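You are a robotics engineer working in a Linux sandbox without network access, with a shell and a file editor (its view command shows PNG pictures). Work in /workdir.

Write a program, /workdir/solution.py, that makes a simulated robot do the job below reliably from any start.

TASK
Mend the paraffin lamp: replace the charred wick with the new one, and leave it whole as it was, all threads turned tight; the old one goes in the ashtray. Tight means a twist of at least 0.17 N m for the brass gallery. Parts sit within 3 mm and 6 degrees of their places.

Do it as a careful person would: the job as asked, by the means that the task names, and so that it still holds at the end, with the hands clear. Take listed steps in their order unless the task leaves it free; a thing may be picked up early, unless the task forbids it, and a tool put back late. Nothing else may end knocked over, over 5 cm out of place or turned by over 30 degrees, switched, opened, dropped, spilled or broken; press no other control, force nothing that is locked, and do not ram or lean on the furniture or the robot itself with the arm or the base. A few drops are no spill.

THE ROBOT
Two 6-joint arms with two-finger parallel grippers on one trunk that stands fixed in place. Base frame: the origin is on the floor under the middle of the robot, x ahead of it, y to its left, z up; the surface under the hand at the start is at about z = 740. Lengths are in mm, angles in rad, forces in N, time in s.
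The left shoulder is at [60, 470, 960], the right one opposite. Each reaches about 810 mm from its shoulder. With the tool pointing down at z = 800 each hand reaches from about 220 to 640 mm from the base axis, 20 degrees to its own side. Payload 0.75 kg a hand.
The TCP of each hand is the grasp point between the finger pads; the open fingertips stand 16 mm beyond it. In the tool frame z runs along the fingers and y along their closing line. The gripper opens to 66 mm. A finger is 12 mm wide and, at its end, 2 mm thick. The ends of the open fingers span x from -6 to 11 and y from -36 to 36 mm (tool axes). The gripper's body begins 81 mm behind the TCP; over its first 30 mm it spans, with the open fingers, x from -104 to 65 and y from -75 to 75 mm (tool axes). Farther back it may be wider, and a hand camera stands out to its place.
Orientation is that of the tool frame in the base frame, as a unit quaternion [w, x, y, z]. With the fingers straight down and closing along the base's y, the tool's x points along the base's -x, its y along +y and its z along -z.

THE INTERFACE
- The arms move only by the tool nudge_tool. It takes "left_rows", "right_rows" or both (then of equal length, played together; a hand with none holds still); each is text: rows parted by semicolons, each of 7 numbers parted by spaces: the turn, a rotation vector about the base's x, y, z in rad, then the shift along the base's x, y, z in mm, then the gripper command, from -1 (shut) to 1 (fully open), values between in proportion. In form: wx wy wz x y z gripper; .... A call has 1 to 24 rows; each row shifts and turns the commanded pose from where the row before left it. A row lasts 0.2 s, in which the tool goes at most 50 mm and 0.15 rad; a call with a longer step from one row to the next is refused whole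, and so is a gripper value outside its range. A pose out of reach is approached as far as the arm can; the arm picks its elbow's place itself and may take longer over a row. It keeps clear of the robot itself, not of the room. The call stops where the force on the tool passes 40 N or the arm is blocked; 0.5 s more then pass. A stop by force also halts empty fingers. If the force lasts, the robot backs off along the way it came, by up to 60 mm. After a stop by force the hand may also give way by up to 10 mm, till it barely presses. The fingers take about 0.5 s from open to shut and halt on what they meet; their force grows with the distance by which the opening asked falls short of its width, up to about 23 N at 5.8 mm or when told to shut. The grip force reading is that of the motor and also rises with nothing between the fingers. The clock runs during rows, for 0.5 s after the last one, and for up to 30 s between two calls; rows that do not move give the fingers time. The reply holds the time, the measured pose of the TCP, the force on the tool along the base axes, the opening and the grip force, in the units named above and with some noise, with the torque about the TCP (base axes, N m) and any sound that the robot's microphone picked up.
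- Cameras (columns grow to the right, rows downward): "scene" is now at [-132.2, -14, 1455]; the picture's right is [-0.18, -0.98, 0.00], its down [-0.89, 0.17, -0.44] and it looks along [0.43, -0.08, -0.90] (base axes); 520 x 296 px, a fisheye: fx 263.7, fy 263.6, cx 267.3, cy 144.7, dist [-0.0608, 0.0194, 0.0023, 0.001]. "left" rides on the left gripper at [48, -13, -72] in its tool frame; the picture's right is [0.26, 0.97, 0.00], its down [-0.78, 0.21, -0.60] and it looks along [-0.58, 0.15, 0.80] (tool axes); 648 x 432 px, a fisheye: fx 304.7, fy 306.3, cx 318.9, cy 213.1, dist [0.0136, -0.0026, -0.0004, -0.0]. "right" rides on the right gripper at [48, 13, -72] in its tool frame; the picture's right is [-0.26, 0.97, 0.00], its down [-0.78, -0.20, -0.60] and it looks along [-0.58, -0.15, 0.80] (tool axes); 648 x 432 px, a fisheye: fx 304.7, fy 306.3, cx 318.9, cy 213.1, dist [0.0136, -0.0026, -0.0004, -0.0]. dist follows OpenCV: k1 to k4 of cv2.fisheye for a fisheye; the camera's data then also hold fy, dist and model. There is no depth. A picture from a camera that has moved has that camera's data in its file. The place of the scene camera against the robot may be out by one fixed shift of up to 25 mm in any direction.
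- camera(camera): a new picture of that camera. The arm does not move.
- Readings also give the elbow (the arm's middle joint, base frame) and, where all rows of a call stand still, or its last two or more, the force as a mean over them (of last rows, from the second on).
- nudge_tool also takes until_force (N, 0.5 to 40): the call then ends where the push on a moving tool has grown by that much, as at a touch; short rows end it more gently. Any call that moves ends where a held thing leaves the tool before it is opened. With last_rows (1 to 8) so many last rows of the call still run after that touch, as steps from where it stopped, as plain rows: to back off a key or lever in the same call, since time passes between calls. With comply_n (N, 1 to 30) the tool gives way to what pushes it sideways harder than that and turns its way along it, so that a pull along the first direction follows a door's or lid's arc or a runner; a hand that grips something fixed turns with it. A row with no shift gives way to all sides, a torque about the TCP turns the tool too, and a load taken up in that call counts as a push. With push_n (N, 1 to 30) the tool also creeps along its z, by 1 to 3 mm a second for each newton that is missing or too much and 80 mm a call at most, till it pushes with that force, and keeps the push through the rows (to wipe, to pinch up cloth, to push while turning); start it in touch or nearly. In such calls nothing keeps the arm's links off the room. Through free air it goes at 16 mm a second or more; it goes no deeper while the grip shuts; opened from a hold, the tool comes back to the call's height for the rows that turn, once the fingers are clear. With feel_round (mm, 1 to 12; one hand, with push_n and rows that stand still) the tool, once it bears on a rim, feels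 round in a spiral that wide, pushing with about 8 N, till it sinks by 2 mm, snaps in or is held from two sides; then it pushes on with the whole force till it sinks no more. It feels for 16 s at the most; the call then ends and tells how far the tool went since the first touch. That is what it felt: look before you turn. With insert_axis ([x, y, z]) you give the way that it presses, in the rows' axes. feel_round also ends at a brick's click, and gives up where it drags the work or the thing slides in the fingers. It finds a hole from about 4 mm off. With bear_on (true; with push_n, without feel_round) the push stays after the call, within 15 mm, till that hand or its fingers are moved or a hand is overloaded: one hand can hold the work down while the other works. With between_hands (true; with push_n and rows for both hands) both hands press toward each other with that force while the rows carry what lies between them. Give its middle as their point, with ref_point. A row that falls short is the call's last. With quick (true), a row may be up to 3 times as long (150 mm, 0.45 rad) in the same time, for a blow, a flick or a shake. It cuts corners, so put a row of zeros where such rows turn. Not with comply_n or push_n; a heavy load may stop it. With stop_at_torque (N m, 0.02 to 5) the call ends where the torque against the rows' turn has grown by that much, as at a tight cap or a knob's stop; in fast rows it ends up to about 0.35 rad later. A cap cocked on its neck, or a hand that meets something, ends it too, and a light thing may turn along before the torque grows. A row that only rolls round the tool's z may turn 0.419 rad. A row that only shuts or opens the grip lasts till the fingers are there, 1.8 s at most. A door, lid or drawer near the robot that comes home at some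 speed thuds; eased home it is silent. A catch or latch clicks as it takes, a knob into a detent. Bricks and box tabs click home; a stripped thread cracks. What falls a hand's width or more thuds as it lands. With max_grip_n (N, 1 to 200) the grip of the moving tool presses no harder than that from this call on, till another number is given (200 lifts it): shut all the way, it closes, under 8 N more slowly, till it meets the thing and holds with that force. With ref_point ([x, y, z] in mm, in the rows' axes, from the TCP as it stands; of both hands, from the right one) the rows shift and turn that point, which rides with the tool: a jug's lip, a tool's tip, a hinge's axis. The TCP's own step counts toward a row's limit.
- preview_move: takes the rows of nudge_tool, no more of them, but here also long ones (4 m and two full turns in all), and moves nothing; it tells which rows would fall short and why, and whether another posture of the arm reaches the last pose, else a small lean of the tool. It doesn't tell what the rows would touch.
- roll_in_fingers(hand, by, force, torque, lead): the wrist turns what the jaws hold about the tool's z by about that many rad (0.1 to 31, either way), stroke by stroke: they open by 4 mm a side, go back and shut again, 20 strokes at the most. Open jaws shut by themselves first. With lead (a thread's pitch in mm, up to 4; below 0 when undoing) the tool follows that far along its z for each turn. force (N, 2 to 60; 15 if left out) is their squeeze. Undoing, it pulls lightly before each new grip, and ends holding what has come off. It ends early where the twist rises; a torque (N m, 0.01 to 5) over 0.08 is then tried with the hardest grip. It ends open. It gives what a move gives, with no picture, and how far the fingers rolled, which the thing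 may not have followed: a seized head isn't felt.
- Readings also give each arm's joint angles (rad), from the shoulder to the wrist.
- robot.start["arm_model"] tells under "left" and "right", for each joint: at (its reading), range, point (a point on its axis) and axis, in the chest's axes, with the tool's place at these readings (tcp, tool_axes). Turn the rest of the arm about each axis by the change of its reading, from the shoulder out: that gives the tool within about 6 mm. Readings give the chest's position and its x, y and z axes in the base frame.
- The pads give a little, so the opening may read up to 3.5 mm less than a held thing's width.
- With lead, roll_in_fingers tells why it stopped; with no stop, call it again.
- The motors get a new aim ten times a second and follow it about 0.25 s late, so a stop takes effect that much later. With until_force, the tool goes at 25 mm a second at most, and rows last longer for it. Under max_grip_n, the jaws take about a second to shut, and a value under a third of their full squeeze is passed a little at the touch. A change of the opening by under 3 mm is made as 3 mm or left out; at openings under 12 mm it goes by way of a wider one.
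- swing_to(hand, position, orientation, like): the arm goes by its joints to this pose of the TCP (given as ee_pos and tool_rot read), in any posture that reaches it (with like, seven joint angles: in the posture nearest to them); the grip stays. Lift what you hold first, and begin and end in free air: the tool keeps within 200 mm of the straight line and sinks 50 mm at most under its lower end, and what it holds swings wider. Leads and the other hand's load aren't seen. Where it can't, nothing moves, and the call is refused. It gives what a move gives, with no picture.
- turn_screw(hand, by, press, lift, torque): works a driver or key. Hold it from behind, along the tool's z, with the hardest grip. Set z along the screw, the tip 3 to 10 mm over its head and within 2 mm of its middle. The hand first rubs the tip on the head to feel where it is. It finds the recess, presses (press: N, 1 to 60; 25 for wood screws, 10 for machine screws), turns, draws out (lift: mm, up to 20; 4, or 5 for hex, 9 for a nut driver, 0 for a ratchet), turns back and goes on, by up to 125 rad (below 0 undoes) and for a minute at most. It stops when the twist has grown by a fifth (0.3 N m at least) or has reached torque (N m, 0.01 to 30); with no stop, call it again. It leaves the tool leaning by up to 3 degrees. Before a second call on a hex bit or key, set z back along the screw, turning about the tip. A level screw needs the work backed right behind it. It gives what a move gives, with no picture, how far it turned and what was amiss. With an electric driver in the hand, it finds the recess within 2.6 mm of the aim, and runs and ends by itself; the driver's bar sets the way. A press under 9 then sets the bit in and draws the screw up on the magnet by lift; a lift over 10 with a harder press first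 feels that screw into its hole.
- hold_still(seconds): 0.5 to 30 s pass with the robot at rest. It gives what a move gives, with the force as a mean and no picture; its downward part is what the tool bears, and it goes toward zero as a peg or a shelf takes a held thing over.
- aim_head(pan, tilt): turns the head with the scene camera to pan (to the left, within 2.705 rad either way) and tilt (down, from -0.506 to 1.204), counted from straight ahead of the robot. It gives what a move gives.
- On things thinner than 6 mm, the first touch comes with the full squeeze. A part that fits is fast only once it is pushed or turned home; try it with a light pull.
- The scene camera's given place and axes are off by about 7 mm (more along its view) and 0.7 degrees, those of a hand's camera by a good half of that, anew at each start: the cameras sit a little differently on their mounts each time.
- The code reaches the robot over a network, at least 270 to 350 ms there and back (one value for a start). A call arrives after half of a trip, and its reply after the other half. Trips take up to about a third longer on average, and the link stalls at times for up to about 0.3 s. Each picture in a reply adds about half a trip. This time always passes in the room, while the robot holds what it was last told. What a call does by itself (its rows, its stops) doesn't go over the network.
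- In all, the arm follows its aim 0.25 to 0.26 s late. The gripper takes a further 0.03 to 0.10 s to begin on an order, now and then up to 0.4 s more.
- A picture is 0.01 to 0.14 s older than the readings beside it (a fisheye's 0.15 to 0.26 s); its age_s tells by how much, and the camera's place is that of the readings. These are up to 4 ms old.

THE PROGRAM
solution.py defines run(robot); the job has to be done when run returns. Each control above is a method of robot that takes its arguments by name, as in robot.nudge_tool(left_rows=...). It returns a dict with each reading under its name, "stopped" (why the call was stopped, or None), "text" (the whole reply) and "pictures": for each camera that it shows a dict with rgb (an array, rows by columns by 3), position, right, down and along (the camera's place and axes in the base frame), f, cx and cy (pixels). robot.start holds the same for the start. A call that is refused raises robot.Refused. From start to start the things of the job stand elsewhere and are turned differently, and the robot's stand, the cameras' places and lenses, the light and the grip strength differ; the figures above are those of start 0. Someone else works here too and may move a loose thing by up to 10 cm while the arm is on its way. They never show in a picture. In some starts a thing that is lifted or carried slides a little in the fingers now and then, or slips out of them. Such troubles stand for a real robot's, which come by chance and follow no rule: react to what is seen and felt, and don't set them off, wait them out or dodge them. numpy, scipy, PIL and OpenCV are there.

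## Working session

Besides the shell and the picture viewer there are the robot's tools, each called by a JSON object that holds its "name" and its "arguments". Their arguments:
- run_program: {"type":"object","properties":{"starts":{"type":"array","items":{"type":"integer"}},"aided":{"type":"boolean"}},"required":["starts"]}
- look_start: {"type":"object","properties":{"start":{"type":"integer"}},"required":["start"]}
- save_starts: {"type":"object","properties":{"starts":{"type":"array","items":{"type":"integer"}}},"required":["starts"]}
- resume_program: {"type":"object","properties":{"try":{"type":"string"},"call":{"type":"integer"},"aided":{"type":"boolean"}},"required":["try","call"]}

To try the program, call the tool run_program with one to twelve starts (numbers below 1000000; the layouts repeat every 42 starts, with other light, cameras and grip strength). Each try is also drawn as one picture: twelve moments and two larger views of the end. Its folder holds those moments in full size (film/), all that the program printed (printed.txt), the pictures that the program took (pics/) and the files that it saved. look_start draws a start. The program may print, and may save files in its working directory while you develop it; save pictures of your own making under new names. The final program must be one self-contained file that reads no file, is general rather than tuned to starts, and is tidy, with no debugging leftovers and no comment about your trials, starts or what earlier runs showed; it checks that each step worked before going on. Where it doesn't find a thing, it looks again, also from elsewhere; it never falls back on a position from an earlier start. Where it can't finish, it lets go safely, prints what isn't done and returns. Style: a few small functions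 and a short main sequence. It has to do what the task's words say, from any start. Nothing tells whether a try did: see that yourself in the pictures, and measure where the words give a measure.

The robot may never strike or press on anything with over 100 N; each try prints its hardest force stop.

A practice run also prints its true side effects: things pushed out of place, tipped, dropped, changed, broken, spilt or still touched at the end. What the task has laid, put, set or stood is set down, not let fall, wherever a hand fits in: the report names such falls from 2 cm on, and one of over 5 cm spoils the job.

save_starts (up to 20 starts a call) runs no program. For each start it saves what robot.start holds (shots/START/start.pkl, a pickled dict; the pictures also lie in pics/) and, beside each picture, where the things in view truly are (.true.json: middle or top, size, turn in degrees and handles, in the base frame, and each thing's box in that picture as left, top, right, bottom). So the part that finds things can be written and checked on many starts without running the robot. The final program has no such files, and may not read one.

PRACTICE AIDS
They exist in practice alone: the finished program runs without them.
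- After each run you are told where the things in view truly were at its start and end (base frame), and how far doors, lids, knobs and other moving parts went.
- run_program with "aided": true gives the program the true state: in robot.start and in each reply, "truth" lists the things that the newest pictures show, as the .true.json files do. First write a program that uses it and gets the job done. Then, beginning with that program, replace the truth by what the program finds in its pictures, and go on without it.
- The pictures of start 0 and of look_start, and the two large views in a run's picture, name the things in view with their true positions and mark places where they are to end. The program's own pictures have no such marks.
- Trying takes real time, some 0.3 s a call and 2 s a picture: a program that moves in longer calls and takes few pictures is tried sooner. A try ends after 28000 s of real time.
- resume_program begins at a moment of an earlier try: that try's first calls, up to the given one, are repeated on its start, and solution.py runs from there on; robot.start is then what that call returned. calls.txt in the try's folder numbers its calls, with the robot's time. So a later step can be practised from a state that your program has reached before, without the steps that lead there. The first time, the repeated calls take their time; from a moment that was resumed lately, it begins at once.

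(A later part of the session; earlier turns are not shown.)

```bash
cd /workdir && cat src/a_geo.py src/d_hand.py
```

```text
"""Mend a paraffin lamp: take it apart, exchange the wick and build it up again.

All parts are round, so each is found by fitting the outline of its profile to the edges in a
hand camera's picture.  The fixed font and the fingers serve to calibrate arms and cameras.
Lengths are in mm; poses are 4 x 4 matrices; a part's origin is the middle of its underside.
"""
from contextlib import suppress
from itertools import product

import cv2
import numpy as np
from numpy.linalg import inv, norm
from scipy.optimize import least_squares
from scipy.spatial import ConvexHull
from scipy.spatial.transform import Rotation


class Trouble(Exception):
    """A step that could not be done."""


class OutOfReach(Trouble):
    """A place that the working hand can't get at."""


class Grave(Trouble):
    """A move that ended against something, or a thing that is nowhere to be found."""


# ---------------------------------------------------------------- poses

def pose(position=(0, 0, 0), turn=(0, 0, 0)):
    result = np.eye(4)
    result[:3, :3] = cv2.Rodrigues(np.array(turn, float))[0]
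    result[:3, 3] = position
    return result


def frame(position, axes):
    """The pose with these three (nearly square) axes."""
    u, _, vt = np.linalg.svd(np.transpose(axes))
    result = pose(position)
    result[:3, :3] = u @ vt
    return result


def moved(start, step):
    """start, shifted by step[:3] and turned in place by step[3:], in base axes."""
    result = pose(turn=step[3:]) @ start
    result[:3, 3] = start[:3, 3] + step[:3]
    return result


def step_between(start, end):
    turn = Rotation.from_matrix(end[:3, :3] @ start[:3, :3].T).as_rotvec()
    return np.r_[end[:3, 3] - start[:3, 3], turn]


def raised(start, height):
    return pose((0, 0, height)) @ start


def upright(place):
    return pose(place[:3, 3])


def apart(one, other):
    """The distance between two poses, seen from above."""
    return norm((one - other)[:2, 3])


def carry(by, points):
    return np.asarray(points) @ by[:3, :3].T + by[:3, 3]


def tilt_of(place):
    return np.degrees(np.arccos(np.clip(place[2, 2], -1, 1)))


def spread(across, up, tilt):
    """Covariance of a pose step, from its deviations in mm and degrees."""
    return np.diag(np.r_[across, across, up, np.radians([tilt] * 3)] ** 2)


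def grid(reach, pitch, heights=(0,)):
    line = np.arange(-(reach // pitch), reach // pitch + 1) * pitch
    points = np.stack(np.meshgrid(line, line, heights), -1).reshape(-1, 3).astype(float)
    return points[norm(points[:, :2], axis=1) <= reach]


# ---------------------------------------------------------------- shapes

class Round:
    """A body of revolution.  Its profile lists (radius, height, edge) up the outside and down the
    inside; edge is 1 where a rim shows, and -1 where glass lies outward of that rim."""

    def __init__(self, *profile, glass=False):
        self.profile, self.glass = np.array(profile, float), glass
        self.radius, self.height = self.profile[:, :2].max(0)
        filled = np.zeros((int(self.height * 4) + 17, int(self.radius * 4) + 9), np.uint8)
        cv2.fillPoly(filled, [np.round((self.profile[:, :2] + (0, 2)) * 4).astype(np.int32)], 1)
        self.filled = cv2.erode(filled, np.ones((4, 4)), borderType=cv2.BORDER_REPLICATE) > 0

    def hides(self, points, eye):
        """Which of the points the body hides from the eye."""
        length = norm(eye - points, axis=1, keepdims=True)
        way = (eye - points) / length
        size = np.hypot(self.radius, self.height / 2)
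        nearest = (((0, 0, self.height / 2) - points) * way).sum(1, keepdims=True)
        along = np.clip(nearest + np.arange(-size, size, 0.7), 1.0, length)
        x, y, z = np.moveaxis(points[:, None] + way[:, None] * along[..., None], -1, 0)
        row = np.clip(z * 4 + 8.5, 0, self.filled.shape[0] - 1).astype(int)
        column = np.clip(np.hypot(x, y) * 4 + 0.5, 0, self.filled.shape[1] - 1).astype(int)
        return self.filled[row, column].any(1)

    def outline(self, eye, pitch):
        """Points and directions of the rims and contours that the eye sees."""
        corners = self.profile[:, :2]
        sides = np.roll(corners, -1, 0) - corners
        lengths = norm(sides, axis=1)
        sides = sides / lengths[:, None]
        away, bearing = np.hypot(eye[0], eye[1]) + 1e-6, np.arctan2(eye[1], eye[0])
        rows = []
        for i, (r, z, edge) in enumerate(self.profile):
            angles = np.linspace(0, 2 * np.pi, int(2 * np.pi * r / pitch), endpoint=False)
            before, after = (dz * (away * np.cos(angles) - r) > dr * (eye[2] - z)
                             for dr, dz in (sides[i - 1], sides[i]))
            seen = (before != after) | (edge != 0) & (before | after)
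            senses = np.where(before == after, edge, np.where(after, 1, -1))
            rows += [(r, z, a, 0, 0, sense) for a, sense in zip(angles[seen], senses[seen])]
            dr, dz = sides[i]
            if abs(dz) > 1e-3 and r + abs(dr) > 0 and abs(r + dr * (eye[2] - z) / dz) < away:
                angle = np.arccos((r + dr * (eye[2] - z) / dz) / away)
                count = int(lengths[i] / pitch + 0.6)
                rows += [(r + dr * s, z + dz * s, k * angle, k * dr, k * dz, 0) for k in (-1, 1)
                         for s in (np.arange(count) + 0.5) * lengths[i] / max(count, 1)]
        r, z, angle, dr, dz, rim = np.reshape(rows, (-1, 6)).T
        c, s = np.cos(angle + bearing), np.sin(angle + bearing)
        points, ways = np.c_[r * c, r * s, z], np.c_[dr * c - rim * s, dr * s + rim * c, dz]
        seen = ~self.hides(points, eye)
        return points[seen], ways[seen]

    def pillars(self, place):
        """Upright cylinders that cover the body at this place: their tops' middles, and radii."""
        radii, heights = self.profile[:, :2].T
        rise = np.outer(radii, (0, 0, norm(place[:2, 2])))
        return place[:3, 3] + np.outer(heights, place[:3, 2]) + rise, radii

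    def span(self, place):
        """How low and how high the body reaches at this place."""
        tops, radii = self.pillars(place)
        return (tops[:, 2] - 2 * radii * norm(place[:2, 2])).min(), tops[:, 2].max()

    def laid(self, point, tilt, bearing):
        """Its pose when it rests at the point, tipped by tilt degrees toward the bearing."""
        place = pose(turn=np.radians(tilt) * np.array([-np.sin(bearing), np.cos(bearing), 0]))
        return pose(point - np.r_[place[:2, 2] * self.height / 2, self.span(place)[0]]) @ place

    def top(self, first, height):
        """The profile from its first-th corner on, lifted by height, to be set on another."""
        return self.profile[first:] + (0, height, 0)


def cylinder(radius, height):
    return Round((0, 0, 0), (radius, 0, 0), (radius, height, 0), (0, height, 0))


class Fingers:
    """The two fingers at some opening, in the tool frame."""
    glass, height = False, 0
    EDGES = np.array([[(-26.2, 6.9, -52), (-1.4, 0, 15.5)], [(-1.4, 0, 15.5), (8.5, 0.1, 15.5)],
                      [(8.2, 2, 15.5), (17.9, 23.3, -33)]])
    BLADE = ConvexHull(np.r_[EDGES.reshape(-1, 3), [(22, 6, -42), (-26, 30, -52), (22, 28, -42)]])
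    ROOT = ConvexHull([(x, y, z) for y in (6, 33) for x, z in
                       ((-27, -52), (19, -36), (29, -49), (29, -58), (22, -90), (-22, -90))])

    def __init__(self, opening):
        self.gap = np.array([0, opening / 2, 0])

    def hides(self, points, eye):
        hidden = np.zeros(len(points), bool)
        for mirror in ((1, 1, 1), (1, -1, 1)):
            for planes in (self.BLADE.equations, self.ROOT.equations):
                a, b = ((p * mirror - self.gap) @ planes[:, :3].T + planes[:, 3] - 1.2
                        for p in (points, eye))
                cross = a / np.where(a == b, 1e-9, a - b)
                enter = np.where(b < a, cross, 0).max(1).clip(0)
                hidden |= enter < np.where(b >= a, cross, 1).min(1).clip(None, 1)
        return hidden

    def outline(self, eye, pitch):
        points, ways = [], []
        for mirror in ((1, 1, 1), (1, -1, 1)):
            for (a, b), count in zip((self.EDGES + self.gap) * mirror, (24, 5, 24)):
                points += [a + (b - a) * s for s in np.linspace(0.1, 0.9, count)]
                ways += [(b - a) / norm(b - a)] * count
        return np.array(points), np.array(ways)


# ---------------------------------------------------------------- the hands

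TABLE, BOARD = 740.0, 749.0                 # heights of the table and of the lamp board on it
ARM = 606.0                                 # from shoulder to wrist, stretched out
WRIST = np.array([0, 0, -200.0])            # in the tool frame
JOINTS = [0, 1, 3, 4, 5, 6]                 # the readings that belong to real joints
SLACK = np.array([5.2, 10, 8.3, 2.5, 2, 5.8]) / 1000    # how far each joint trails its command
TIP = np.array([3.0, 0, 15.5])              # between the fingertips, in the tool frame
OPEN = 66.0                                 # the fingers' widest opening
FINGER = np.array([*product((-1, 9), [3], [16]), *product((-9, 11), [8], [3]),
                   *product((-14, 14), [14], [-10]), *product((-20, 17), [21], [-26]),
                   *product((-27, 0, 29), (7, 33), [-42])])
BODY = np.array([*product((40, 65), (-35, -12, 12, 35), (-64, -85, -110)),
                 *product(np.linspace(-104, 32, 8), np.linspace(-75, 75, 8), [-81]),
                 *product([45], (-40, -15, 15, 40), (-130, -160, -190))])
MOUNTS = {side: frame((48.2, -13 * s, -72.4), [(0.2555 * s, 0.9668, 0), (-0.7757, 0.2055 * s, -0.597),
                                              (-0.577, 0.152 * s, 0.802)])
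          for side, s in (("left", 1), ("right", -1))}


def aim(tip, lean, bearing):
    """The tool pose with the fingertips at tip, pointing down and lean degrees along the bearing."""
    return pose(tip, (0, 0, bearing)) @ pose(turn=(0, np.pi - np.radians(lean), 0)) @ pose(-TIP)


def hull(opening):
    """Points on the outside of the gripper, in the tool frame."""
    finger = FINGER + (0, opening / 2, 0)
    return np.r_[BODY, finger, finger * (1, -1, 1)]


def forearm(wrist):
    """How the forearm is turned when the wrist is at this point from the shoulder."""
    slope = np.arcsin(wrist[2] / norm(wrist)) - np.arccos(min(1, norm(wrist) / ARM))
    return Rotation.from_euler("ZY", (np.arctan2(wrist[1], wrist[0]), np.pi / 2 - slope))


class Hand:
    """An arm with its gripper and camera.  It calibrates itself from what it sees of the lamp.
    load is the part that it carries, and hold the pose of that in the tool frame."""

    def __init__(self, robot, side):
        self.robot, self.side = robot, side
        model, chest = robot.start["arm_model"][side], robot.start["chest position"]
        self.zero = np.array(model["at"])[JOINTS]
        self.points = np.array(model["point"])[JOINTS] + chest
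        self.axes = np.array(model["axis"])[JOINTS]
        self.axes /= norm(self.axes, axis=1, keepdims=True)
        self.end = frame(np.add(model["tcp"], chest), model["tool_axes"])
        self.offsets, self.mount = np.zeros(6), MOUNTS[side]
        self.grip, self.load, self.hold, self.calibrated = OPEN, None, None, False
        self.read(robot.start)
        self.command = self.chain(self.joints)[0]

    def read(self, reply):
        self.reply = reply
        self.joints = np.array(reply[self.side + "_joint angles"])[JOINTS]
        self.opening = reply[self.side + "_grip_width"]
        return reply

    def chain(self, joints):
        """The tool's pose at these angles, and its derivative by them."""
        link, lines = np.eye(4), []
        for point, axis, angle in zip(self.points, self.axes, joints - self.zero):
            lines.append((carry(link, point), link[:3, :3] @ axis))
            link = link @ pose(point, axis * angle) @ pose(-point)
        tool = link @ self.end
        points, axes = np.swapaxes(lines, 0, 1)
        return tool, np.c_[np.cross(axes, tool[:3, 3] - points), axes].T

    @property
    def tool(self):
        return self.chain(self.joints + self.offsets)[0]

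    def shift(self, by):
        """Move the arm's model, to make it agree with that of the other arm."""
        self.points, self.end = self.points + by, pose(by) @ self.end

    def foot(self, tool):
        """Where this tool pose puts the load's underside, or else the fingertips."""
        return carry(tool, self.hold[:3, 3] if self.load else TIP)

    def lifted(self, tool, level):
        """The tool pose, raised till no point of the gripper or its load is below this level."""
        low = carry(tool, hull(self.opening))[:, 2].min()
        if self.load:
            low = min(low, self.load.shape.span(tool @ self.hold)[0])
        return raised(tool, max(0, level - low))

    def holds_on(self):
        return self.load is not None and self.opening > 8

    def solve(self, target, joints):
        """The readings, near the given ones, at which the tool is truly at the target."""
        for _ in range(30):
            tool, slope = self.chain(joints + self.offsets)
            step = np.linalg.solve(slope, step_between(tool, target))
            joints = joints + step / max(1, np.abs(step).max() / 0.3)
            if np.abs(step).max() < 1e-5:
                return joints
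        raise Trouble(f"the {self.side} hand can't reach {target[:3, 3].round()}")

    def wrist(self, target):
        """Where the wrist is for this tool pose, from the shoulder."""
        return carry(target, WRIST) - self.points[1]

    def posture(self, target):
        """The twist, bend and roll of the wrist for this tool pose."""
        return (forearm(self.wrist(target)).inv() * Rotation.from_matrix(target[:3, :3])).as_euler("ZYZ")

    def overreach(self, target):
        """How far the target lies beyond where the elbow stays bent and the upper arm raised."""
        wrist = self.wrist(target)
        bend = max(0.115, 0.2 - self.offsets[1] - np.arcsin(wrist[2] / norm(wrist)))
        return norm(wrist) - ARM * np.cos(bend)

    def reaches(self, target, rise, spare=0):
        """Whether the arm can work at the target, and rise from there, with this much to spare."""
        if not -430 < self.overreach(target) < -5 - spare or self.overreach(raised(target, rise)) > -spare:
            return False
        twist, bend, roll = self.posture(target)
        return abs(twist) < 2.8 and 0.25 < bend < 2.1 and abs(roll) < 2.85

    def drawn_in(self, target, spare=0):
        """The target, moved toward the shoulder as far as it takes to reach it with this to spare."""
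        while self.overreach(target) > -spare:
            way = self.wrist(target) * (-1, -1, -0.01)
            target = pose(way / norm(way)) @ target
        return target

    def bearing(self, point):
        return np.arctan2(*(np.array(point[:2]) - self.points[1, :2])[::-1])

    def outlook(self, point, back, height, lean=0.0, turn=0.0):
        """A pose within reach that looks at the point from at least back mm before it."""
        bearing = self.bearing(point) + turn
        for far in np.arange(back, 700, 20):
            target = aim(point + (-far * np.cos(bearing), -far * np.sin(bearing), height), lean, bearing)
            if self.reaches(target, 30):
                return target
        return self.drawn_in(target)

    def play(self, steps):
        """Send the steps as rows."""
        grip = 2 * self.grip / OPEN - 1
        rows = [" ".join(f"{v:.5f}" for v in (*step[3:], *step[:3], grip)) for step in steps]
        for step in steps:
            self.command = moved(self.command, step)
        for first in range(0, len(rows), 24):
            self.read(self.robot.nudge_tool(**{self.side + "_rows": ";".join(rows[first:first + 24])}))
            if why := self.reply["stopped"]:
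                self.command = self.chain(self.joints)[0]
                raise (Trouble if "held thing" in why else Grave)(f"the {self.side} hand was {why}")

    def anchor(self):
        """In free air: make the robot's commanded pose exactly the one that is kept here."""
        turn = Rotation.from_matrix(self.command[:3, :3]).as_quat()
        self.read(self.robot.swing_to(hand=self.side, position=self.command[:3, 3].tolist(),
                                      orientation=np.roll(turn, 1).tolist(),
                                      like=self.reply[self.side + "_joint angles"]))

    def steer(self, commands):
        """Lead the commanded pose through these joint angles, from the present ones."""
        poses, steps = [self.chain(joints)[0] for joints in (self.joints, *commands)], []
        for step in map(step_between, poses, poses[1:]):
            count = int(max(norm(step[:3]) / 49, norm(step[3:]) / 0.148)) + 1
            steps += [step / count] * count
        self.play(steps)

    def glide(self, *targets, speed=140, spare=0):
        """Straight moves; each joint's slack is taken up for them and let go after them."""
        path = [self.joints]
        for start, end in zip((self.tool, *targets), targets):
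            step = step_between(start, end)
            count = int(max(norm(step[:3]) / (0.2 * speed), norm(step[3:]) / 0.08)) + 1
            for s in np.arange(1, count + 1) / count:
                stop = self.drawn_in(moved(start, step * s * s * (3 - 2 * s)), spare)
                path.append(self.solve(stop, path[-1]))
        path = np.array(path)
        driven = np.ptp(path, axis=0) > (0.001, 0.001, 0.001, 0.002, 0.002, 0.003)
        leads = np.sign(np.diff(path, axis=0)) * SLACK
        commands = self.joints + driven * (path[1:] + leads - self.joints)
        self.steer([*commands, commands[-1], commands[-1], commands[-1] - driven * leads[-1]])

    def rise(self, level, speed=60):
        self.glide(self.lifted(self.tool, level), speed=speed)

    def fly(self, target, level):
        """Go up to the level, across and down to the target; the wrist's joints take the direct way."""
        start, end = (np.r_[self.wrist(tool), self.posture(tool)] for tool in (self.tool, target))
        stops = []
        for stop in np.linspace(start, end, 2 + int(np.abs(end - start)[3:].sum() / 1.5)):
            turn = forearm(stop[:3]) * Rotation.from_euler("ZYZ", stop[3:])
            stops.append(self.lifted(pose(self.points[1] + stop[:3], turn.as_rotvec()) @ pose(-WRIST), level))
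        self.glide(*stops, target, spare=12)

    def miss(self, target):
        """How far off the target the hand is; a hundredth of a rad counts as a millimetre."""
        return max(norm(self.foot(self.tool) - self.foot(target)), 100 * norm(step_between(self.tool, target)[3:]))

    def settle(self, target, within):
        for _ in range(4):
            if self.miss(target) > within:
                self.glide(target, speed=40)

    def lower(self, target, beyond=0.0, fine=False):
        """Sink to the target in short steps, while the wrist keeps the load on its line, and feel
        on by beyond mm.  It ends at a touch; gives the height over the target."""
        goal, pushed, lowest, stalled, forces = self.foot(target), np.zeros(6), np.inf, 0.0, []
        for _ in range(80):
            tool, slope = self.chain(self.joints + self.offsets)
            at = self.foot(tool)
            off, height, lowest = (goal - at)[:2], at[2] - goal[2], min(lowest, at[2])
            if len(forces) > 2 and (stalled > 5.2 or forces[-1] > np.median(forces[1:]) + 4.5):
                self.play([(0, 0, 1.5, 0, 0, 0)])
                break
            if height < 0.8 - beyond:
                break
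            drop = np.clip(0.6 * height, 1.8, 9 if not fine else 6 if norm(off) < 1.4 else 1.8)
            step = np.linalg.solve(slope, (0, 0, -drop, 0, 0, 0))
            wrist = (slope[:3] + np.cross(slope[3:].T, at - tool[:3, 3]).T)[:2, 3:5]
            if height > 2.5:
                turns = np.linalg.solve(wrist, np.clip(off, -2, 2))
                step[3:5] += 0.6 * turns * (abs(turns[0]) * norm(wrist[:, 0]) > 1.0, True)
            way = np.where(np.abs(step) > 0.0006, np.sign(step), pushed)
            self.steer([self.joints + step + 0.5 * SLACK * (way - pushed)])
            sunk, pushed = lowest - self.foot(self.tool)[2], way
            stalled = stalled + min(drop - sunk, 3) if len(forces) > 1 and sunk < 0.3 * drop else 0.0
            forces.append(self.reply[self.side + "_ft_force"][2])
            _trace(self, self.foot(self.tool) - goal, stalled)
        self.steer([self.joints - (0.8, 0.8, 0.8, 0, 0, 0) * SLACK * pushed])
        return height

    def feel_in(self, height):
        """Bear lightly on the load; if it stays over this height, feel round till it slips in."""
        rows = {self.side + "_rows": ";".join(["0 0 0 0 0 0 -1"] * 4)}
        for feeling in ({}, {"feel_round": 4}):
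            if self.foot(self.tool)[2] > height:
                self.read(self.robot.nudge_tool(**rows, push_n=4, insert_axis=[0, 0, -1], **feeling))
                self.command = self.chain(self.joints)[0]

    def roll(self, to, pace=0.4, lead=0.0):
        """Roll the wrist to this angle, following a thread of this lead; rising angles unscrew."""
        angle = self.joints[5] - to
        count = int(abs(angle) / pace) + 1
        self.play([np.r_[0, 0, -lead / (2 * np.pi), self.command[:3, 2]] * angle / count] * count)

    def twist(self):
        """The wrist's torque in the sense of screwing on, its own friction included."""
        return -self.command[:3, 2] @ self.reply[self.side + "_torque"]

        self.grip = opening
        self.play([np.zeros(6)] * 3)

    def picture(self):
        return self.robot.camera(camera=self.side)["pictures"][self.side]

    def view(self, picture, tool):
        return View(picture, tool @ self.mount, [(Fingers(self.opening), tool)])

    def look(self):
        return self.view(self.picture(), self.tool)


def rest(hand):
    """Take the hand up and out of the way."""
    aside = (340, 430 * np.sign(hand.points[1, 1]), 1020)
    hand.fly(aim(aside, 0, hand.bearing(aside)), 990)


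def find_lamp(robot):
    for pan, tilt in ((0.1, 0.87), (0.4, 0.8), (-0.2, 0.8)):
        robot.aim_head(pan=pan, tilt=tilt)
        view = View(robot.camera(camera="scene")["pictures"]["scene"])
        fit = search([view], LAMP, [pose((450, 100, BOARD))], grid(300, 4), spread(20, 10, 1), tries=8)[0]
        if fit.support > 0.45:
            return pose((*fit.place[:2, 3], BOARD))
    raise Trouble("the lamp isn't to be seen")


def weight_of(doubt):
    return np.linalg.cholesky(inv(doubt)).T


def sight_fingers(hand, pictures):
    """The tool's pose as the camera sees it, from the open fingers, and the weight of that."""
    views = [View(picture, MOUNTS[hand.side]) for picture in pictures]
    fit = search(views, Fingers(hand.opening), [pose()], grid(13, 1, np.arange(-13, 14, 1.5)),
                 spread(4, 4, 0.3), blur=2)[0]
    if fit.support < 0.5:
        raise Trouble(f"the {hand.side} camera doesn't show its fingers")
    doubt = inv(fit.information / len(views) + 1e-3 * np.eye(6)) + spread(0.2, 0.3, 0.1)
    return inv(MOUNTS[hand.side]) @ fit.place, weight_of(doubt)


def sight_landmark(view, shape, near):
    """The shape's pose as a camera of doubtful pose sees it, and the weight of that; or None."""
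    middle = np.array([0, 0, 0.7 * shape.height])
    guesses = [near @ pose(middle, np.radians([a, b, 0])) @ pose(-middle)
               for a, b in product((-4.5, 0, 4.5), repeat=2)]
    fit = search([view], shape, guesses, grid(65, 5, (-12, 0, 12)), spread(20, 20, 4), 4, 6)[0]
    lever = fit.place[:3, 3] - view.camera[:3, 3]
    play = np.r_[np.c_[np.eye(3), np.cross(np.eye(3), lever).T], np.eye(6)[3:5]]
    doubt = inv(fit.information[:5, :5] + 1e-6 * np.eye(5)) + play @ spread(0.7, 0.7, 0.15) @ play.T
    return (inv(view.camera) @ fit.place, weight_of(doubt)) if fit.support > 0.48 else None


def misfit(values, hand, fingers, sightings):
    """How badly these joint offsets, camera shift and lamp position explain the sightings."""
    offsets, shift, lamp = values[:6], values[6:12], values[12:]
    mount, first = moved(MOUNTS[hand.side], shift), sightings[0][0]
    drift = hand.chain(first + offsets)[0] - hand.chain(first)[0]
    errors = [offsets / np.radians([3, 1.5, 1.5, 4, 4, 2]), drift[:3, 3] / 6,
              shift[3:] / np.radians(0.3), [(lamp[2] - BOARD) / 2],
              fingers[1] @ step_between(pose(), mount @ fingers[0])]
    for joints, seen, weight in sightings:
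        place = hand.chain(joints + offsets)[0] @ mount @ seen
        errors.append(weight @ np.r_[place[:3, 3] - lamp, -place[1, 2], place[0, 2]])
    return np.concatenate(errors)


def calibrate(hand, shape, lamp):
    """Work out the hand's joint offsets and camera mount from several looks at the lamp, which has
    this shape and stands at about this place; gives its true place."""
    shots = []
    for back, height, lean, turn in ((130, 240, 0, 0.6), (130, 240, 0, 0), (130, 235, 5, -0.7),
                                     (180, 170, 15, 0)):
        hand.glide(hand.outlook(lamp[:3, 3], back, height, lean, turn * np.sign(hand.points[1, 1])))
        shots.append((hand.picture(), hand.joints, hand.tool))
    fingers = sight_fingers(hand, [shot[0] for shot in shots])
    hand.mount = inv(fingers[0])
    sightings = [(joints, *seen) for picture, joints, tool in shots
                 if (seen := sight_landmark(hand.view(picture, tool), shape, lamp))]
    if len(sightings) < 3:
        raise Trouble(f"the {hand.side} hand doesn't see the lamp well enough")
    start = np.r_[hand.offsets, step_between(MOUNTS[hand.side], hand.mount), lamp[:3, 3]]
    best = least_squares(misfit, start, x_scale="jac", loss="soft_l1", f_scale=2,
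                         args=(hand, fingers, sightings))
    _cal(hand, best, len(sightings))
    if best.cost > 25:
        raise Trouble(f"the {hand.side} hand's sightings of the lamp don't agree")
    hand.offsets, hand.mount, hand.calibrated = best.x[:6], moved(MOUNTS[hand.side], best.x[6:12]), True
    return pose(best.x[12:])
```

```bash
cd /workdir && cat src/c_parts.py && sed -n 1,330p src/e_job.py
```

```text
# ---------------------------------------------------------------- the lamp's parts

WICK = Round((0, 0, 0), (6.6, 0, 0), (7.6, 2, 0), (7.7, 21, 1), (12.3, 21, 1), (12.4, 29.3, 1),
             (6.7, 29.5, 1), (6.4, 41, 1), (0, 41, 0))
CONE = Round((19.3, 0, 1), (19.3, 2.4, 1), (16.1, 2.4, 1), (16.2, 16.6, 0), (11.2, 27.1, 1),
             (8.1, 27.1, 1), (8.1, 20, 0), (0, 20, 0), (0, 0, 0))
GALLERY = Round((25.8, 0, 1), (25.8, 36.6, 1), (23.7, 36.6, 1), (23, 22.6, 1), (17.1, 22.8, 1),
                (18.5, 20.5, 0), (21.4, 19, 0), (21.3, 0, 1))
CHIMNEY = Round((0, 0, 0), (21.5, 0, 1), (21.5, 14, 0), (24, 23, 0), (27.4, 33, 0), (27.4, 40, 0),
                (23.2, 53, 0), (18.3, 64, 0), (17, 70.5, 0), (23, 70.5, 0), (23, 73.5, 1),
                (16.8, 73.5, -1), (16.7, 110.4, 1), (14.2, 110.4, -1), (14.2, 104, 0), (0, 104, 0),
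                glass=True)
SHADE = Round((60, 0, 0), (59.3, 2.5, 1), (57.4, 7.2, 1), (50.7, 21.8, 0), (40.3, 31, 0),
              (23.6, 43.7, 1), (23.6, 60.7, 1), (18.4, 60.7, 1), (18.4, 30, 0), (0, 30, 0),
              (0, 0, 0))
BOWL = [(0, 0, 0), (60, 0, 0), (60, 6, 0), (25, 14, 0), (35, 18, 0), (42, 22.3, 0), (48.6, 26.8, 0),
        (51.4, 30.6, 0), (54.2, 36.7, 0), (54.4, 45.5, 0), (51.6, 52, 0), (47.8, 58.6, 0),
        (43.5, 61.7, 0), (34.8, 65.4, 0), (25.6, 67.6, 1), (25.9, 75.4, 1)]
NECK = [*BOWL, (19.8, 75.4, 1), (19.8, 92, 1)]

# The lamp as it grows; the glass is left out.
FONT = Round(*NECK, (9.6, 92, 1), (8.5, 90, 0), (0, 70, 0))
WITH_WICK = Round(*NECK, *WICK.top(4, 71))
WITH_CONE = Round(*NECK[:-1], *CONE.top(1, 92)[:-1])
WITH_GALLERY = Round(*BOWL, *GALLERY.top(1, 76.2)[:2], (23.7, 100, 0), (0, 100, 0))
LAMP = Round(*BOWL, (25.8, 112.8, 0), (0.1, 112.8, 0), (0.1, 135.5, 0), *SHADE.top(0, 135.5)[:-1])

# What is only to be kept clear of.
ASHTRAY, POST = cylinder(53, 18), cylinder(12, 24)


# ---------------------------------------------------------------- the bench

BOARD_SIZE = np.array([(-170, -400), (130, 400)])       # its corners, from the lamp
POSTS = [(x + dx, y + dy, 0) for x, y in ((-60, -150), (80, -340))      # these make up the two square
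         for dx, dy in product((-10, 10), repeat=2)]                    # blocks that are fixed on it
LEAFLET = 165                                           # how far behind the lamp it stands, leaning back
BESIDE = (-100, 90, 0)                                  # from the lamp, where there is room to work
MIDDLE = np.array([340, 0, BOARD])                      # where both hands reach well


class Part:
    """A part of the lamp.  seat: its height in the lamp; whole: the lamp's shape with it on top;
    grasp: how high on it the fingertips go; width: their opening there; leans: how far the hand
    may lean, the best first; lying: its tilt when it has fallen over; spot: where it waits, from
    the lamp; place: where it was last known to be, unless it is held."""

    def __init__(self, name, shape, seat, whole, grasp, width, leans, lying, spot=None):
        self.name, self.shape, self.seat, self.whole = name, shape, seat, whole
        self.grasp, self.width, self.leans, self.lying, self.spot = grasp, width, leans, lying, spot
        self.over, self.wide = shape.height - grasp + 25, shape.radius > 40
        self.opening = 42 if shape is WICK else OPEN
        self.place = None

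    def holds(self):
        """Its poses in the tool frame, the best first.  In an upright hand it lies on the wrist's axis."""
        leans, tilt = self.leans, tilt_of(self.place)
        if tilt > 5:
            leans = sorted(range(-75, 76, 10), key=lambda lean: abs(abs(lean) - tilt / 2) + 25 * (lean < 0))
        return [inv(aim((depth if lean else -TIP[0], 0, self.grasp + abs(depth)), lean, 0))
                for lean, depth in zip(leans, 5 * np.sin(np.radians(leans)))]

    def top(self):
        return self.shape.span(self.place)[1]

    def middle(self):
        return self.place @ pose((0, 0, self.shape.height / 2))

    def heap(self):
        """A stand-in for the part as it lies, that can be pinched from any side."""
        low, high = self.shape.span(self.place)
        radius = norm(self.shape.profile[:, :2] - (0, self.shape.height / 2), axis=1).max()
        heap = Part(self.name, cylinder(radius, high - low), self.seat, None, 6, None, (5, 15, 25, 35, 45), 0)
        heap.place, heap.opening = pose((*self.middle()[:2, 3], low)), 2 * radius + 10
        return heap


class Bench:
    """Where things are.  site: where the lamp stood at first; stack: the parts that are on it."""

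    def __init__(self):
        self.old_wick, self.new_wick = (Part(name, WICK, 71, WITH_WICK, 23.5, 23, (15, 25, 5, 35, 45), 76)
                                        for name in ("charred wick", "new wick"))
        self.gallery = Part("gallery", GALLERY, 76.2, WITH_GALLERY, 20, 50.3, (0, 8), 90, (-95, 185, 0))
        self.covers = [Part("cone", CONE, 92, WITH_CONE, 7, 31, (5, 15, 25), 102, (55, 165, 0)),
                       self.gallery,
                       Part("chimney", CHIMNEY, 99, WITH_GALLERY, 88, 32, (10, 20, 30), 97.5, (70, 335, 0)),
                       Part("shade", SHADE, 135.5, LAMP, 46.2, 46.2, (15, 25), 125, (-90, 325, 0))]
        self.stack, self.screwed = [self.old_wick, *self.covers], True
        self.lamp = self.site = self.ashtray = None

    def set_lamp(self, place):
        self.lamp = upright(place)
        for part in self.stack:
            part.place = raised(self.lamp, part.seat)

    def parts(self):
        return [part for part in (self.old_wick, self.new_wick, *self.covers) if part.place is not None]

    def things(self):
        """Shape and place of all that is on the board."""
        return [(FONT, self.lamp), *((POST, pose(self.site + post)) for post in POSTS),
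                *((ASHTRAY, pose(point)) for point in [self.ashtray] if point is not None),
                *((part.shape, part.place) for part in self.parts())]

    def whole(self):
        """The lamp's shape as it is now."""
        return self.stack[-1].whole if self.stack else FONT

    def over_lamp(self):
        return raised(self.lamp, 12 + max([FONT.height] + [part.seat + part.shape.height for part in self.stack]))

    def level(self):
        """The height at which the hand passes over everything."""
        return 25 + max(shape.span(place)[1] for shape, place in self.things())

    def on_lamp(self, part):
        return apart(part.place, self.lamp) < 40

    def on_board(self, points, margin=0):
        low, high = self.site[:2] + BOARD_SIZE + np.outer((1, -1), (margin, margin))
        return ((points[:, :2] > low) & (points[:, :2] < high)).all(1)

    def others(self, part):
        """The things that are not this part, nor what it belongs in."""
        return [(shape, place) for shape, place in self.things()
                if place is not part.place and not (shape is ASHTRAY and part is self.old_wick)]

    def vacant(self, points, part):
        """Those of the points at which the part may be, each put on the board or the table."""
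        for shape, place in self.others(part):
            points = points[norm(points[:, :2] - place[:2, 3], axis=1) > shape.radius + 3]
        return np.c_[points[:, :2], np.where(self.on_board(points), BOARD, TABLE)][self.on_board(points, -70)]

    def is_clear(self, points, margin, but=None):
        """Whether the points keep off all things by this margin, but for those at one place."""
        for shape, place in self.things():
            tops, radii = shape.pillars(place)
            off = points[:, None] - tops
            within = (norm(off[..., :2], axis=2) < radii + margin) & (off[..., 2] < margin)
            if within.any() and (but is None or shape is POST or apart(place, but) > 25):
                return False
        return ((points - self.site) @ (1, 0, -0.3)).max() < LEAFLET - min(margin, 10)

    def bare_spots(self, part, near):
        """The points on the board that have room for the part and the fingers, the nearest first."""
        spots = sorted(near + grid(500, 20), key=lambda spot: norm(spot - near))
        return (spot for spot in spots if self.on_board(spot[None], part.shape.radius + 10)
                and self.is_clear(spot[None], part.shape.radius + 40))

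    def stances(self, hand, part, holds, place, rise=10, spare=0):
        """The tool poses, and their holds, that have the part at this place, the best first."""
        floor, bearing = min(BOARD, part.shape.span(place)[0]), hand.bearing(place[:3, 3])
        choices = product(np.arange(-31, 32) / 10, range(len(holds)), (10, 5, 1))
        for turn, k, margin in sorted(choices, key=lambda c: abs(c[0]) + c[1] / 2 + 16 / c[2]):
            tool = place @ pose(turn=(0, 0, bearing + turn)) @ inv(holds[k])
            if abs(tool[2, 1]) < 0.1 and tool[2, 2] < -0.55 and hand.reaches(tool, rise, spare):
                points = carry(tool, hull(part.opening))
                if points[:, 2].min() > floor + 2 + margin / 4 and self.is_clear(points, margin, place):
                    yield tool, holds[k]


# ---------------------------------------------------------------- the job

SHUT = 0.0
STROKE = 2.5                # the wrist rolls this far either way
PITCH = 2.0                 # of the gallery's thread
TIGHT = 0.17                # N m beyond what it takes to run the gallery along its thread
THREAD = 4.0                # how high over its seat the gallery rests before it is screwed on


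class Job(Bench):
    """The steps of the work.  One hand does them; the other helps out where that one can't reach."""

    def __init__(self, robot):
        super().__init__()
        self.robot, self.hand, self.other = robot, Hand(robot, "left"), Hand(robot, "right")

    def get_ready(self):
        for hand in (self.other, self.hand):
            hand.anchor()
        rest(self.other)
        for _ in range(3):
            try:
                rest(self.hand)
                self.set_lamp(calibrate(self.hand, LAMP, find_lamp(self.robot)))
                self.site = self.lamp[:3, 3]
                return
            except Trouble as trouble:
                print(trouble)
        raise Trouble("the lamp can't be made out")

    # ------------------------------------------------------------ finding the way

    def stance(self, part, holds, place, rise=10):
        for found in self.stances(self.hand, part, holds, place, rise):
            return found
        raise OutOfReach(f"the {self.hand.side} hand can't get at {place[:3, 3].round()}")

    def ashtray_floor(self):
        """A place in the ashtray, somewhat nearer than its middle."""
        bearing = self.hand.bearing(self.ashtray)
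        return pose(self.ashtray + (-24 * np.cos(bearing), -24 * np.sin(bearing), 4))

    def grasps_for_goal(self, part):
        """The tool poses and holds to take the part with that also get it to where it belongs."""
        goal = self.ashtray_floor() if part is self.old_wick else raised(self.lamp, part.seat)
        rise = 55 if part is self.old_wick else (self.over_lamp() - goal)[2, 3] + 10
        for spare in (18, 0):
            holds = [hold for hold in part.holds() if any(self.stances(self.hand, part, [hold], goal, rise, spare))]
            yield from self.stances(self.hand, part, holds, part.place, part.over)

    def grasp(self, part):
        holds = part.holds()[:1 if part is self.gallery and self.screwed else None]
        if part is self.old_wick or part not in self.stack:
            for found in self.grasps_for_goal(part):
                return found
        return self.stance(part, holds, part.place, part.over)

    def setting(self, place):
        """The tool pose that has the load at this place."""
        return self.stance(self.hand.load, [self.hand.hold], place)[0]

    def bare_place(self, near):
        """A place to set the load down at, standing if the hold allows that."""
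        hand, part = self.hand, self.hand.load
        for tilt, spot in product((0, part.lying), self.bare_spots(part, near)):
            place = part.shape.laid(spot, tilt, hand.bearing(spot) + np.pi / 2)
            if any(self.stances(hand, part, [hand.hold], place, part.over + 30)):
                return place
        raise Trouble(f"there is no room for the {part.name}")

    def travel(self, target, within=5.0):
        target = self.hand.drawn_in(target)
        if self.hand.miss(target) > 20:
            self.hand.fly(target, self.level())
        self.hand.settle(target, within)

    # ------------------------------------------------------------ looking

    def look_at(self, point, height):
        """A view of the point from this far over it, or from as much higher as is safe."""
        target = self.hand.outlook(point, 0.4 * height, height)
        while not self.is_clear(carry(target, hull(OPEN)), 35):
            height += 10
            target = self.hand.outlook(point, 0.4 * height, height)
        self.travel(target, within=15)
        return self.hand.look()

    def survey(self, near):
        """Views of the board, and the points they are of: first round the near one, then all over."""
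        for point in (*(np.array([near[0], near[1] + y, BOARD]) for y in (0, 100, -100)),
                      *(self.site + (-30, y, 0) for y in (-100, -250, 50, 250))):
            yield self.look_at(point, 170), point

    def find_ashtray(self, near):
        for view, point in self.survey(near):
            if (found := find_blue(view, point, 200)) is not None:
                self.ashtray = found
                return
        raise Grave("the ashtray isn't to be found")

    def find_on_board(self, part, near):
        """Look over the board for the part; where it seems to lie on its side, look closely."""
        for view, point in self.survey(near):
            for shape, place in self.others(part):
                view.ignore(shape, place)
            points = self.vacant(point + grid(260, 2.2), part)
            if (fit := scan(view, part.shape, points)).sure:
                return upright(fit.place)
            if (fit := scan(view, part.shape, points, part.lying)).sure or fit.support > 0.3:
                point = carry(fit.place, (0, 0, part.shape.height / 2))
                points = self.vacant(point + grid(part.shape.height / 2, 1.5), part)
                if len(points) and (fit := scan(self.look_at(point, 75), part.shape, points, part.lying)).sure:
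                    return fit.place
        raise Grave(f"the {part.name} isn't to be found")

    def seek_on_lamp(self, view, part):
        """How a part that is loose on the lamp sits there, or None."""
        view.screens.append((self.whole(), self.lamp))
        return seek_askew(view, part.shape, raised(self.lamp, part.seat), scope=3, sink=3)

    def find_again(self, part):
        """Find a part that isn't where it should be: askew on the lamp, or somewhere on the board."""
        place = None
        if self.on_lamp(part):
            place = self.seek_on_lamp(self.look_at(self.lamp[:3, 3] + (0, 0, part.seat), part.shape.height + 50), part)
        part.place = self.find_on_board(part, part.place[:3, 3]) if place is None else place

    def sight_lamp(self, view):
        """Find the lamp by its whole shape, or else by its topmost part; failing that, from afar."""
        marks = [(self.whole(), 0), *((part.shape, part.seat) for part in self.stack[-1:])]
        for afar in (False, True):
            view = self.look_at(self.lamp[:3, 3], 330) if afar else view
            for shape, seat in marks:
                if (place := seek(view, shape, raised(self.lamp, seat))) is not None:
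                    return self.set_lamp(raised(place, -seat))
        raise Trouble("the lamp isn't to be seen where it stood")

    def sight_part(self, part):
        """Look for the part from here, and then from elsewhere."""
        view = self.hand.look()
        if part in self.stack:
            return self.sight_lamp(view)
        if self.on_lamp(part):
            place = self.seek_on_lamp(view, part)
        elif tilt_of(part.place) > 5:
            place = seek_askew(view, part.shape, part.place)
        elif (place := seek(view, part.shape, part.place)) is not None:
            place = upright(place) if len(self.vacant(place[None, :3, 3], part)) else None
        if place is None:
            return self.find_again(part)
        part.place = place

    def sight_load(self):
        """Measure how the load lies in the fingers; gives the view, with the load blocking it."""
        hand, part, view = self.hand, self.hand.load, self.hand.look()
        for scope in (1, 3):
            pivots = [hand.tool @ pose(TIP, (0, angle, 0)) @ pose(-TIP) @ hand.hold
                      for angle in np.radians(np.arange(-8 * scope, 8 * scope + 1, 2))]
            shifts = np.array([*product(np.arange(-4 * scope, 4.1 * scope, 0.8), [0], range(-5, 8 + 4 * scope))])
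            fit = search([view], part.shape, pivots, shifts @ hand.tool[:3, :3].T, spread(3, 3, 3), 2.5)[0]
            if fit.sure:
                position, up = (inv(hand.tool) @ fit.place)[:3, [3, 2]].T
                along = np.cross((0, 1, 0), up)
                hand.hold = frame(position, [along, np.cross(up, along), up])
                view.screens += [(part.shape, fit.place)] * (not part.shape.glass)
                return view
        raise Trouble(f"the {part.name} isn't to be seen in the fingers")

    # ------------------------------------------------------------ taking and letting go

    def hover(self, part, tool, gap=18):
        """The tool pose, raised so that the fingertips are this far over the part."""
        return raised(tool, part.top() + gap - carry(tool, TIP)[2])

    def shut_on(self, part):
        self.hand.set_grip(SHUT)
        if abs(self.hand.opening - part.width) > 4:
            raise Trouble(f"the fingers missed the {part.name}")

    def straddle(self, part):
        """Bring the open fingers down on either side of the part; gives how they will hold it."""
        grasp, hold = self.grasp(part)
        self.travel(self.hover(part, grasp))
        if self.hand.lower(grasp, fine=part is self.gallery) > 3:
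            raise Trouble(f"the fingers met something on their way to the {part.name}")
        return hold

    def take(self, part):
        hand = self.hand
        if hand.load:
            return
        hand.grip = part.opening
        for _ in range(6):
            before = part.place
            self.travel(self.hover(part, self.grasp(part)[0], 18 + 15 * part.wide))
            self.sight_part(part)
            if apart(part.place, before) < 6:
                break
        hold = self.straddle(part)
```

```bash
cd /workdir && sed -n 331,600p src/e_job.py
```

```text
        self.shut_on(part)
        if part is self.gallery and self.screwed:
            self.unscrew(hold)
        self.stack = [other for other in self.stack if other is not part]
        level = self.over_lamp()[2, 3] if self.on_lamp(part) else BOARD + 30
        hand.load, hand.hold, part.place = part, hold, None
        hand.rise(level, speed=40)
        if not hand.holds_on():
            raise Trouble(f"the {part.name} didn't come up with the fingers")

    def let_go(self, part, place):
        """Open and rise; gives how the part is seen to sit at the place, or None."""
        self.hand.load, part.place = None, place
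        self.hand.set_grip(part.opening)
        self.hand.glide(self.hover(part, self.hand.tool, 25), speed=60)
        return seek_askew(self.hand.look(), part.shape, place)

    def set_down(self, place):
        hand, part = self.hand, self.hand.load
        if not -10 < hand.lower(self.setting(place), beyond=12) < 11:
            raise Trouble(f"the {part.name} didn't come down on level ground")
        place = pose(hand.foot(hand.tool) - place[:3, 3]) @ place
        seen = self.let_go(part, place)
        if seen is None or tilt_of(inv(place) @ seen) > 8:
            raise Trouble(f"the {part.name} doesn't stay as it was put")
        part.place = pose((seen - place)[:3, 3]) @ place

    def park(self, near):
        place = self.bare_place(near)
        self.travel(self.setting(raised(place, 25)))
        self.sight_load()
        self.travel(self.setting(raised(place, 25)), within=8)
        self.set_down(place)

    def unload(self, near):
        """Set the load down by feel alone; gives its place."""
        place = self.bare_place(near)
        self.travel(self.setting(raised(place, 30)))
        self.hand.lower(self.setting(place), beyond=15)
        self.hand.load = None
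        self.hand.set_grip(OPEN)
        return place

    def peek(self):
        """See from the side that the lamp's top is still where it was last measured."""
        top, hold = pose((*self.stack[-1].place[:2, 3], self.lamp[2, 3])), self.hand.hold
        over = raised(self.setting(self.over_lamp()), 13)
        self.travel(over @ hold @ pose((-100, 185, 0)) @ inv(hold), within=15)
        self.sight_lamp(self.sight_load())
        if norm((self.lamp - top)[:3, 3]) < 6:
            self.set_lamp(top)

    def leave(self, part, seat):
        """Let go of a part of the lamp, and see that it sits true at this height."""
        goal = raised(self.lamp, seat)
        place = self.let_go(part, goal)
        if place is None or tilt_of(place) > 5 or norm((place - goal)[:3, 3]) > 5:
            raise Trouble(f"the {part.name} doesn't sit right")
        part.place = pose(carry(place, (0, 0, part.shape.height)) - (0, 0, part.shape.height))

    # ------------------------------------------------------------ the gallery's thread

    def regrip(self, angle):
        self.hand.set_grip(OPEN)
        self.hand.roll(angle)
        self.shut_on(self.gallery)

    def comes_off(self, hold):
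        """Lift the gallery a little, and look whether the font stays behind."""
        hand, start = self.hand, self.hand.tool
        hand.glide(raised(start, 12), speed=20)
        hand.load, hand.hold = self.gallery, hold
        with suppress(Trouble):
            font = seek(self.sight_load(), WITH_CONE, self.lamp)
            if font is not None and hand.foot(hand.tool)[2] - font[2, 3] > self.gallery.seat + 8:
                return True
        hand.load = None
        hand.lower(start)
        return False

    def unscrew(self, hold):
        hand = self.hand
        hand.roll(hand.joints[5] + 0.35, pace=0.06, lead=PITCH)
        for strokes in (3, 1, 1):
            for _ in range(strokes):
                hand.roll(STROKE, pace=0.3, lead=PITCH)
                self.regrip(-STROKE)
            hand.roll(0, pace=0.3, lead=PITCH)
            if self.comes_off(hold):
                self.screwed = False
                return
        raise Trouble("the gallery doesn't come off its thread")

    def screw_on(self):
        """Turn step by step, till the twist has grown by TIGHT over that of the running thread, or
        till it grows no more at the thread's end."""
        hand, twists, turned, grown, strained = self.hand, [], 0.0, np.zeros(2), 0
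        self.screwed = True
        self.straddle(self.gallery)
        while grown.min() < TIGHT and strained < 5 and turned < 26:
            if hand.grip == OPEN or hand.joints[5] < 0.3 - STROKE:
                self.regrip(STROKE)
            step = 0.6 if turned < 10 else 0.3 if grown[-1] < 0.05 else 0.1
            hand.roll(hand.joints[5] - step, pace=0.21, lead=PITCH)
            twists.append(hand.twist())
            turned, grown = turned + step, twists[-2:] - np.median(twists)
            strained += turned > 11 and grown[-1] > 0.6 * TIGHT
        hand.set_grip(OPEN)
        hand.roll(0)
        _twists(turned, twists)
        if max(twists[-4:]) - np.median(twists) < 0.8 * TIGHT:
            raise Trouble("the gallery doesn't get tight")

    # ------------------------------------------------------------ the steps

    def take_off(self, part):
        if self.hand.load or self.on_lamp(part):
            self.take(part)
            self.park(self.site + part.spot)

    def throw_away(self, part):
        if self.ashtray is None:
            self.new_wick.place = self.find_on_board(self.new_wick, self.site + (-60, -100, 0))
            self.find_ashtray(self.site + (-55, -220, 0))
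        if not self.hand.load and apart(part.middle(), pose(self.ashtray)) < 45:
            return
        self.take(part)
        for _ in range(4):
            before = self.ashtray
            self.travel(self.setting(raised(self.ashtray_floor(), 45)))
            if (found := find_blue(self.sight_load(), before, 130)) is None:
                self.find_ashtray(before)
            else:
                self.ashtray = found
            if norm(self.ashtray - before) < 12:
                break
        self.travel(self.setting(raised(self.ashtray_floor(), 40)))
        self.set_down(self.ashtray_floor())

    def put_on(self, part):
        hand = self.hand
        self.take(part)
        if hand.hold[0, 2] > 0.25:      # taken up lying, so that it would hide the lamp from the camera
            self.park(self.site + BESIDE)
            self.take(part)
        if part.wide:
            self.peek()
        self.travel(self.setting(self.over_lamp()), within=4)
        for _ in range(4):
            view = self.sight_load()
            if not part.wide:
                self.sight_lamp(view)
            if hand.miss(self.setting(self.over_lamp())) < 5:
                break
            self.travel(self.setting(self.over_lamp()), within=4)
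        seat = part.seat + THREAD * (part is self.gallery)
        if hand.lower(self.setting(raised(self.lamp, seat)), beyond=4, fine=True) > 2.5:
            hand.feel_in(self.lamp[2, 3] + seat + 2.5)
        height = hand.foot(hand.tool)[2] - self.lamp[2, 3] - seat
        if height > 4 or not hand.holds_on():
            raise Trouble(f"the {part.name} stuck {height:.0f} mm over its seat")
        self.stack.append(part)
        self.leave(part, seat)
        if part is self.gallery:
            self.screw_on()
            self.leave(part, part.seat)

    # ------------------------------------------------------------ when a step fails

    def recover(self, part, afresh=False):
        """Get the hand clear, and find the part again if it isn't held; afresh: set it down if it is."""
        hand = self.hand
        if hand.load and not hand.holds_on():
            hand.load, part.place = None, hand.tool @ hand.hold
        if not hand.load:
            hand.set_grip(part.opening)
        hand.rise(self.level())
        if hand.load and afresh:
            part.place = self.unload(self.site + BESIDE)
            hand.rise(self.level())
        if not hand.load and not (part is self.gallery and self.screwed):
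            _mishap(self)
            self.stack = [other for other in self.stack if other is not part]
            self.find_again(part)

    def change_hands(self):
        rest(self.hand)
        self.hand, self.other = self.other, self.hand
        if not self.hand.calibrated:
            self.hand.shift((self.lamp - calibrate(self.hand, self.whole(), self.lamp))[:3, 3])

    def bring_out(self, part, heap):
        """Pinch a part that lies awkwardly as best one can, and lay it where there is more room."""
        hand = self.hand
        hand.grip = heap.opening
        hand.hold, hand.load = self.straddle(heap), heap
        hand.set_grip(SHUT)
        if hand.holds_on():
            part.place = self.unload(self.site + BESIDE)
        self.recover(part)

    def reach_otherwise(self, part):
        """Move the part to where it can be taken anew; failing that, go on with the other hand."""
        if self.hand.load:
            self.park(MIDDLE)
            if any(self.grasps_for_goal(part)):
                return
        elif tilt_of(part.place) > 60 and (heap := part.heap()).opening <= OPEN:
            with suppress(OutOfReach):
                return self.bring_out(part, heap)
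        self.change_hands()

    def attempt(self, step, part):
        """Do the step; after trouble, put things right and try again, but not after two grave ones."""
        troubles = []
        while len(troubles) < 10 and sum(isinstance(trouble, Grave) for trouble in troubles) < 2:
            try:
                if troubles and isinstance(troubles[-1], OutOfReach):
                    self.reach_otherwise(part)
                elif troubles:
                    self.recover(part, afresh=len(troubles) % 2 == 0)
                elif self.hand.side == "right":
                    self.change_hands()
                return step(part)
            except Trouble as trouble:
                print(trouble)
                troubles.append(trouble)
        raise troubles[-1]

    def withdraw(self):
        """Set down what is still held, and take the hand away."""
        hand = self.hand
        with suppress(Trouble, self.robot.Refused):
            if hand.holds_on():
                self.unload(np.r_[hand.foot(hand.tool)[:2], BOARD])
            hand.load = None
            hand.set_grip(OPEN)
            rest(hand)


def run(robot):
    job = Job(robot)
    steps = [*((job.take_off, part) for part in reversed(job.covers)), (job.throw_away, job.old_wick),
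             *((job.put_on, part) for part in (job.new_wick, *job.covers))]
    try:
        job.get_ready()
        while steps:
            job.attempt(*steps[0])
            steps.pop(0)
    except (Trouble, robot.Refused) as trouble:
        print(f"Stopped, as {trouble}.")
        for step, part in steps:
            print(f"Not done: {step.__name__.replace('_', ' ')} the {part.name}")
    job.withdraw()
```

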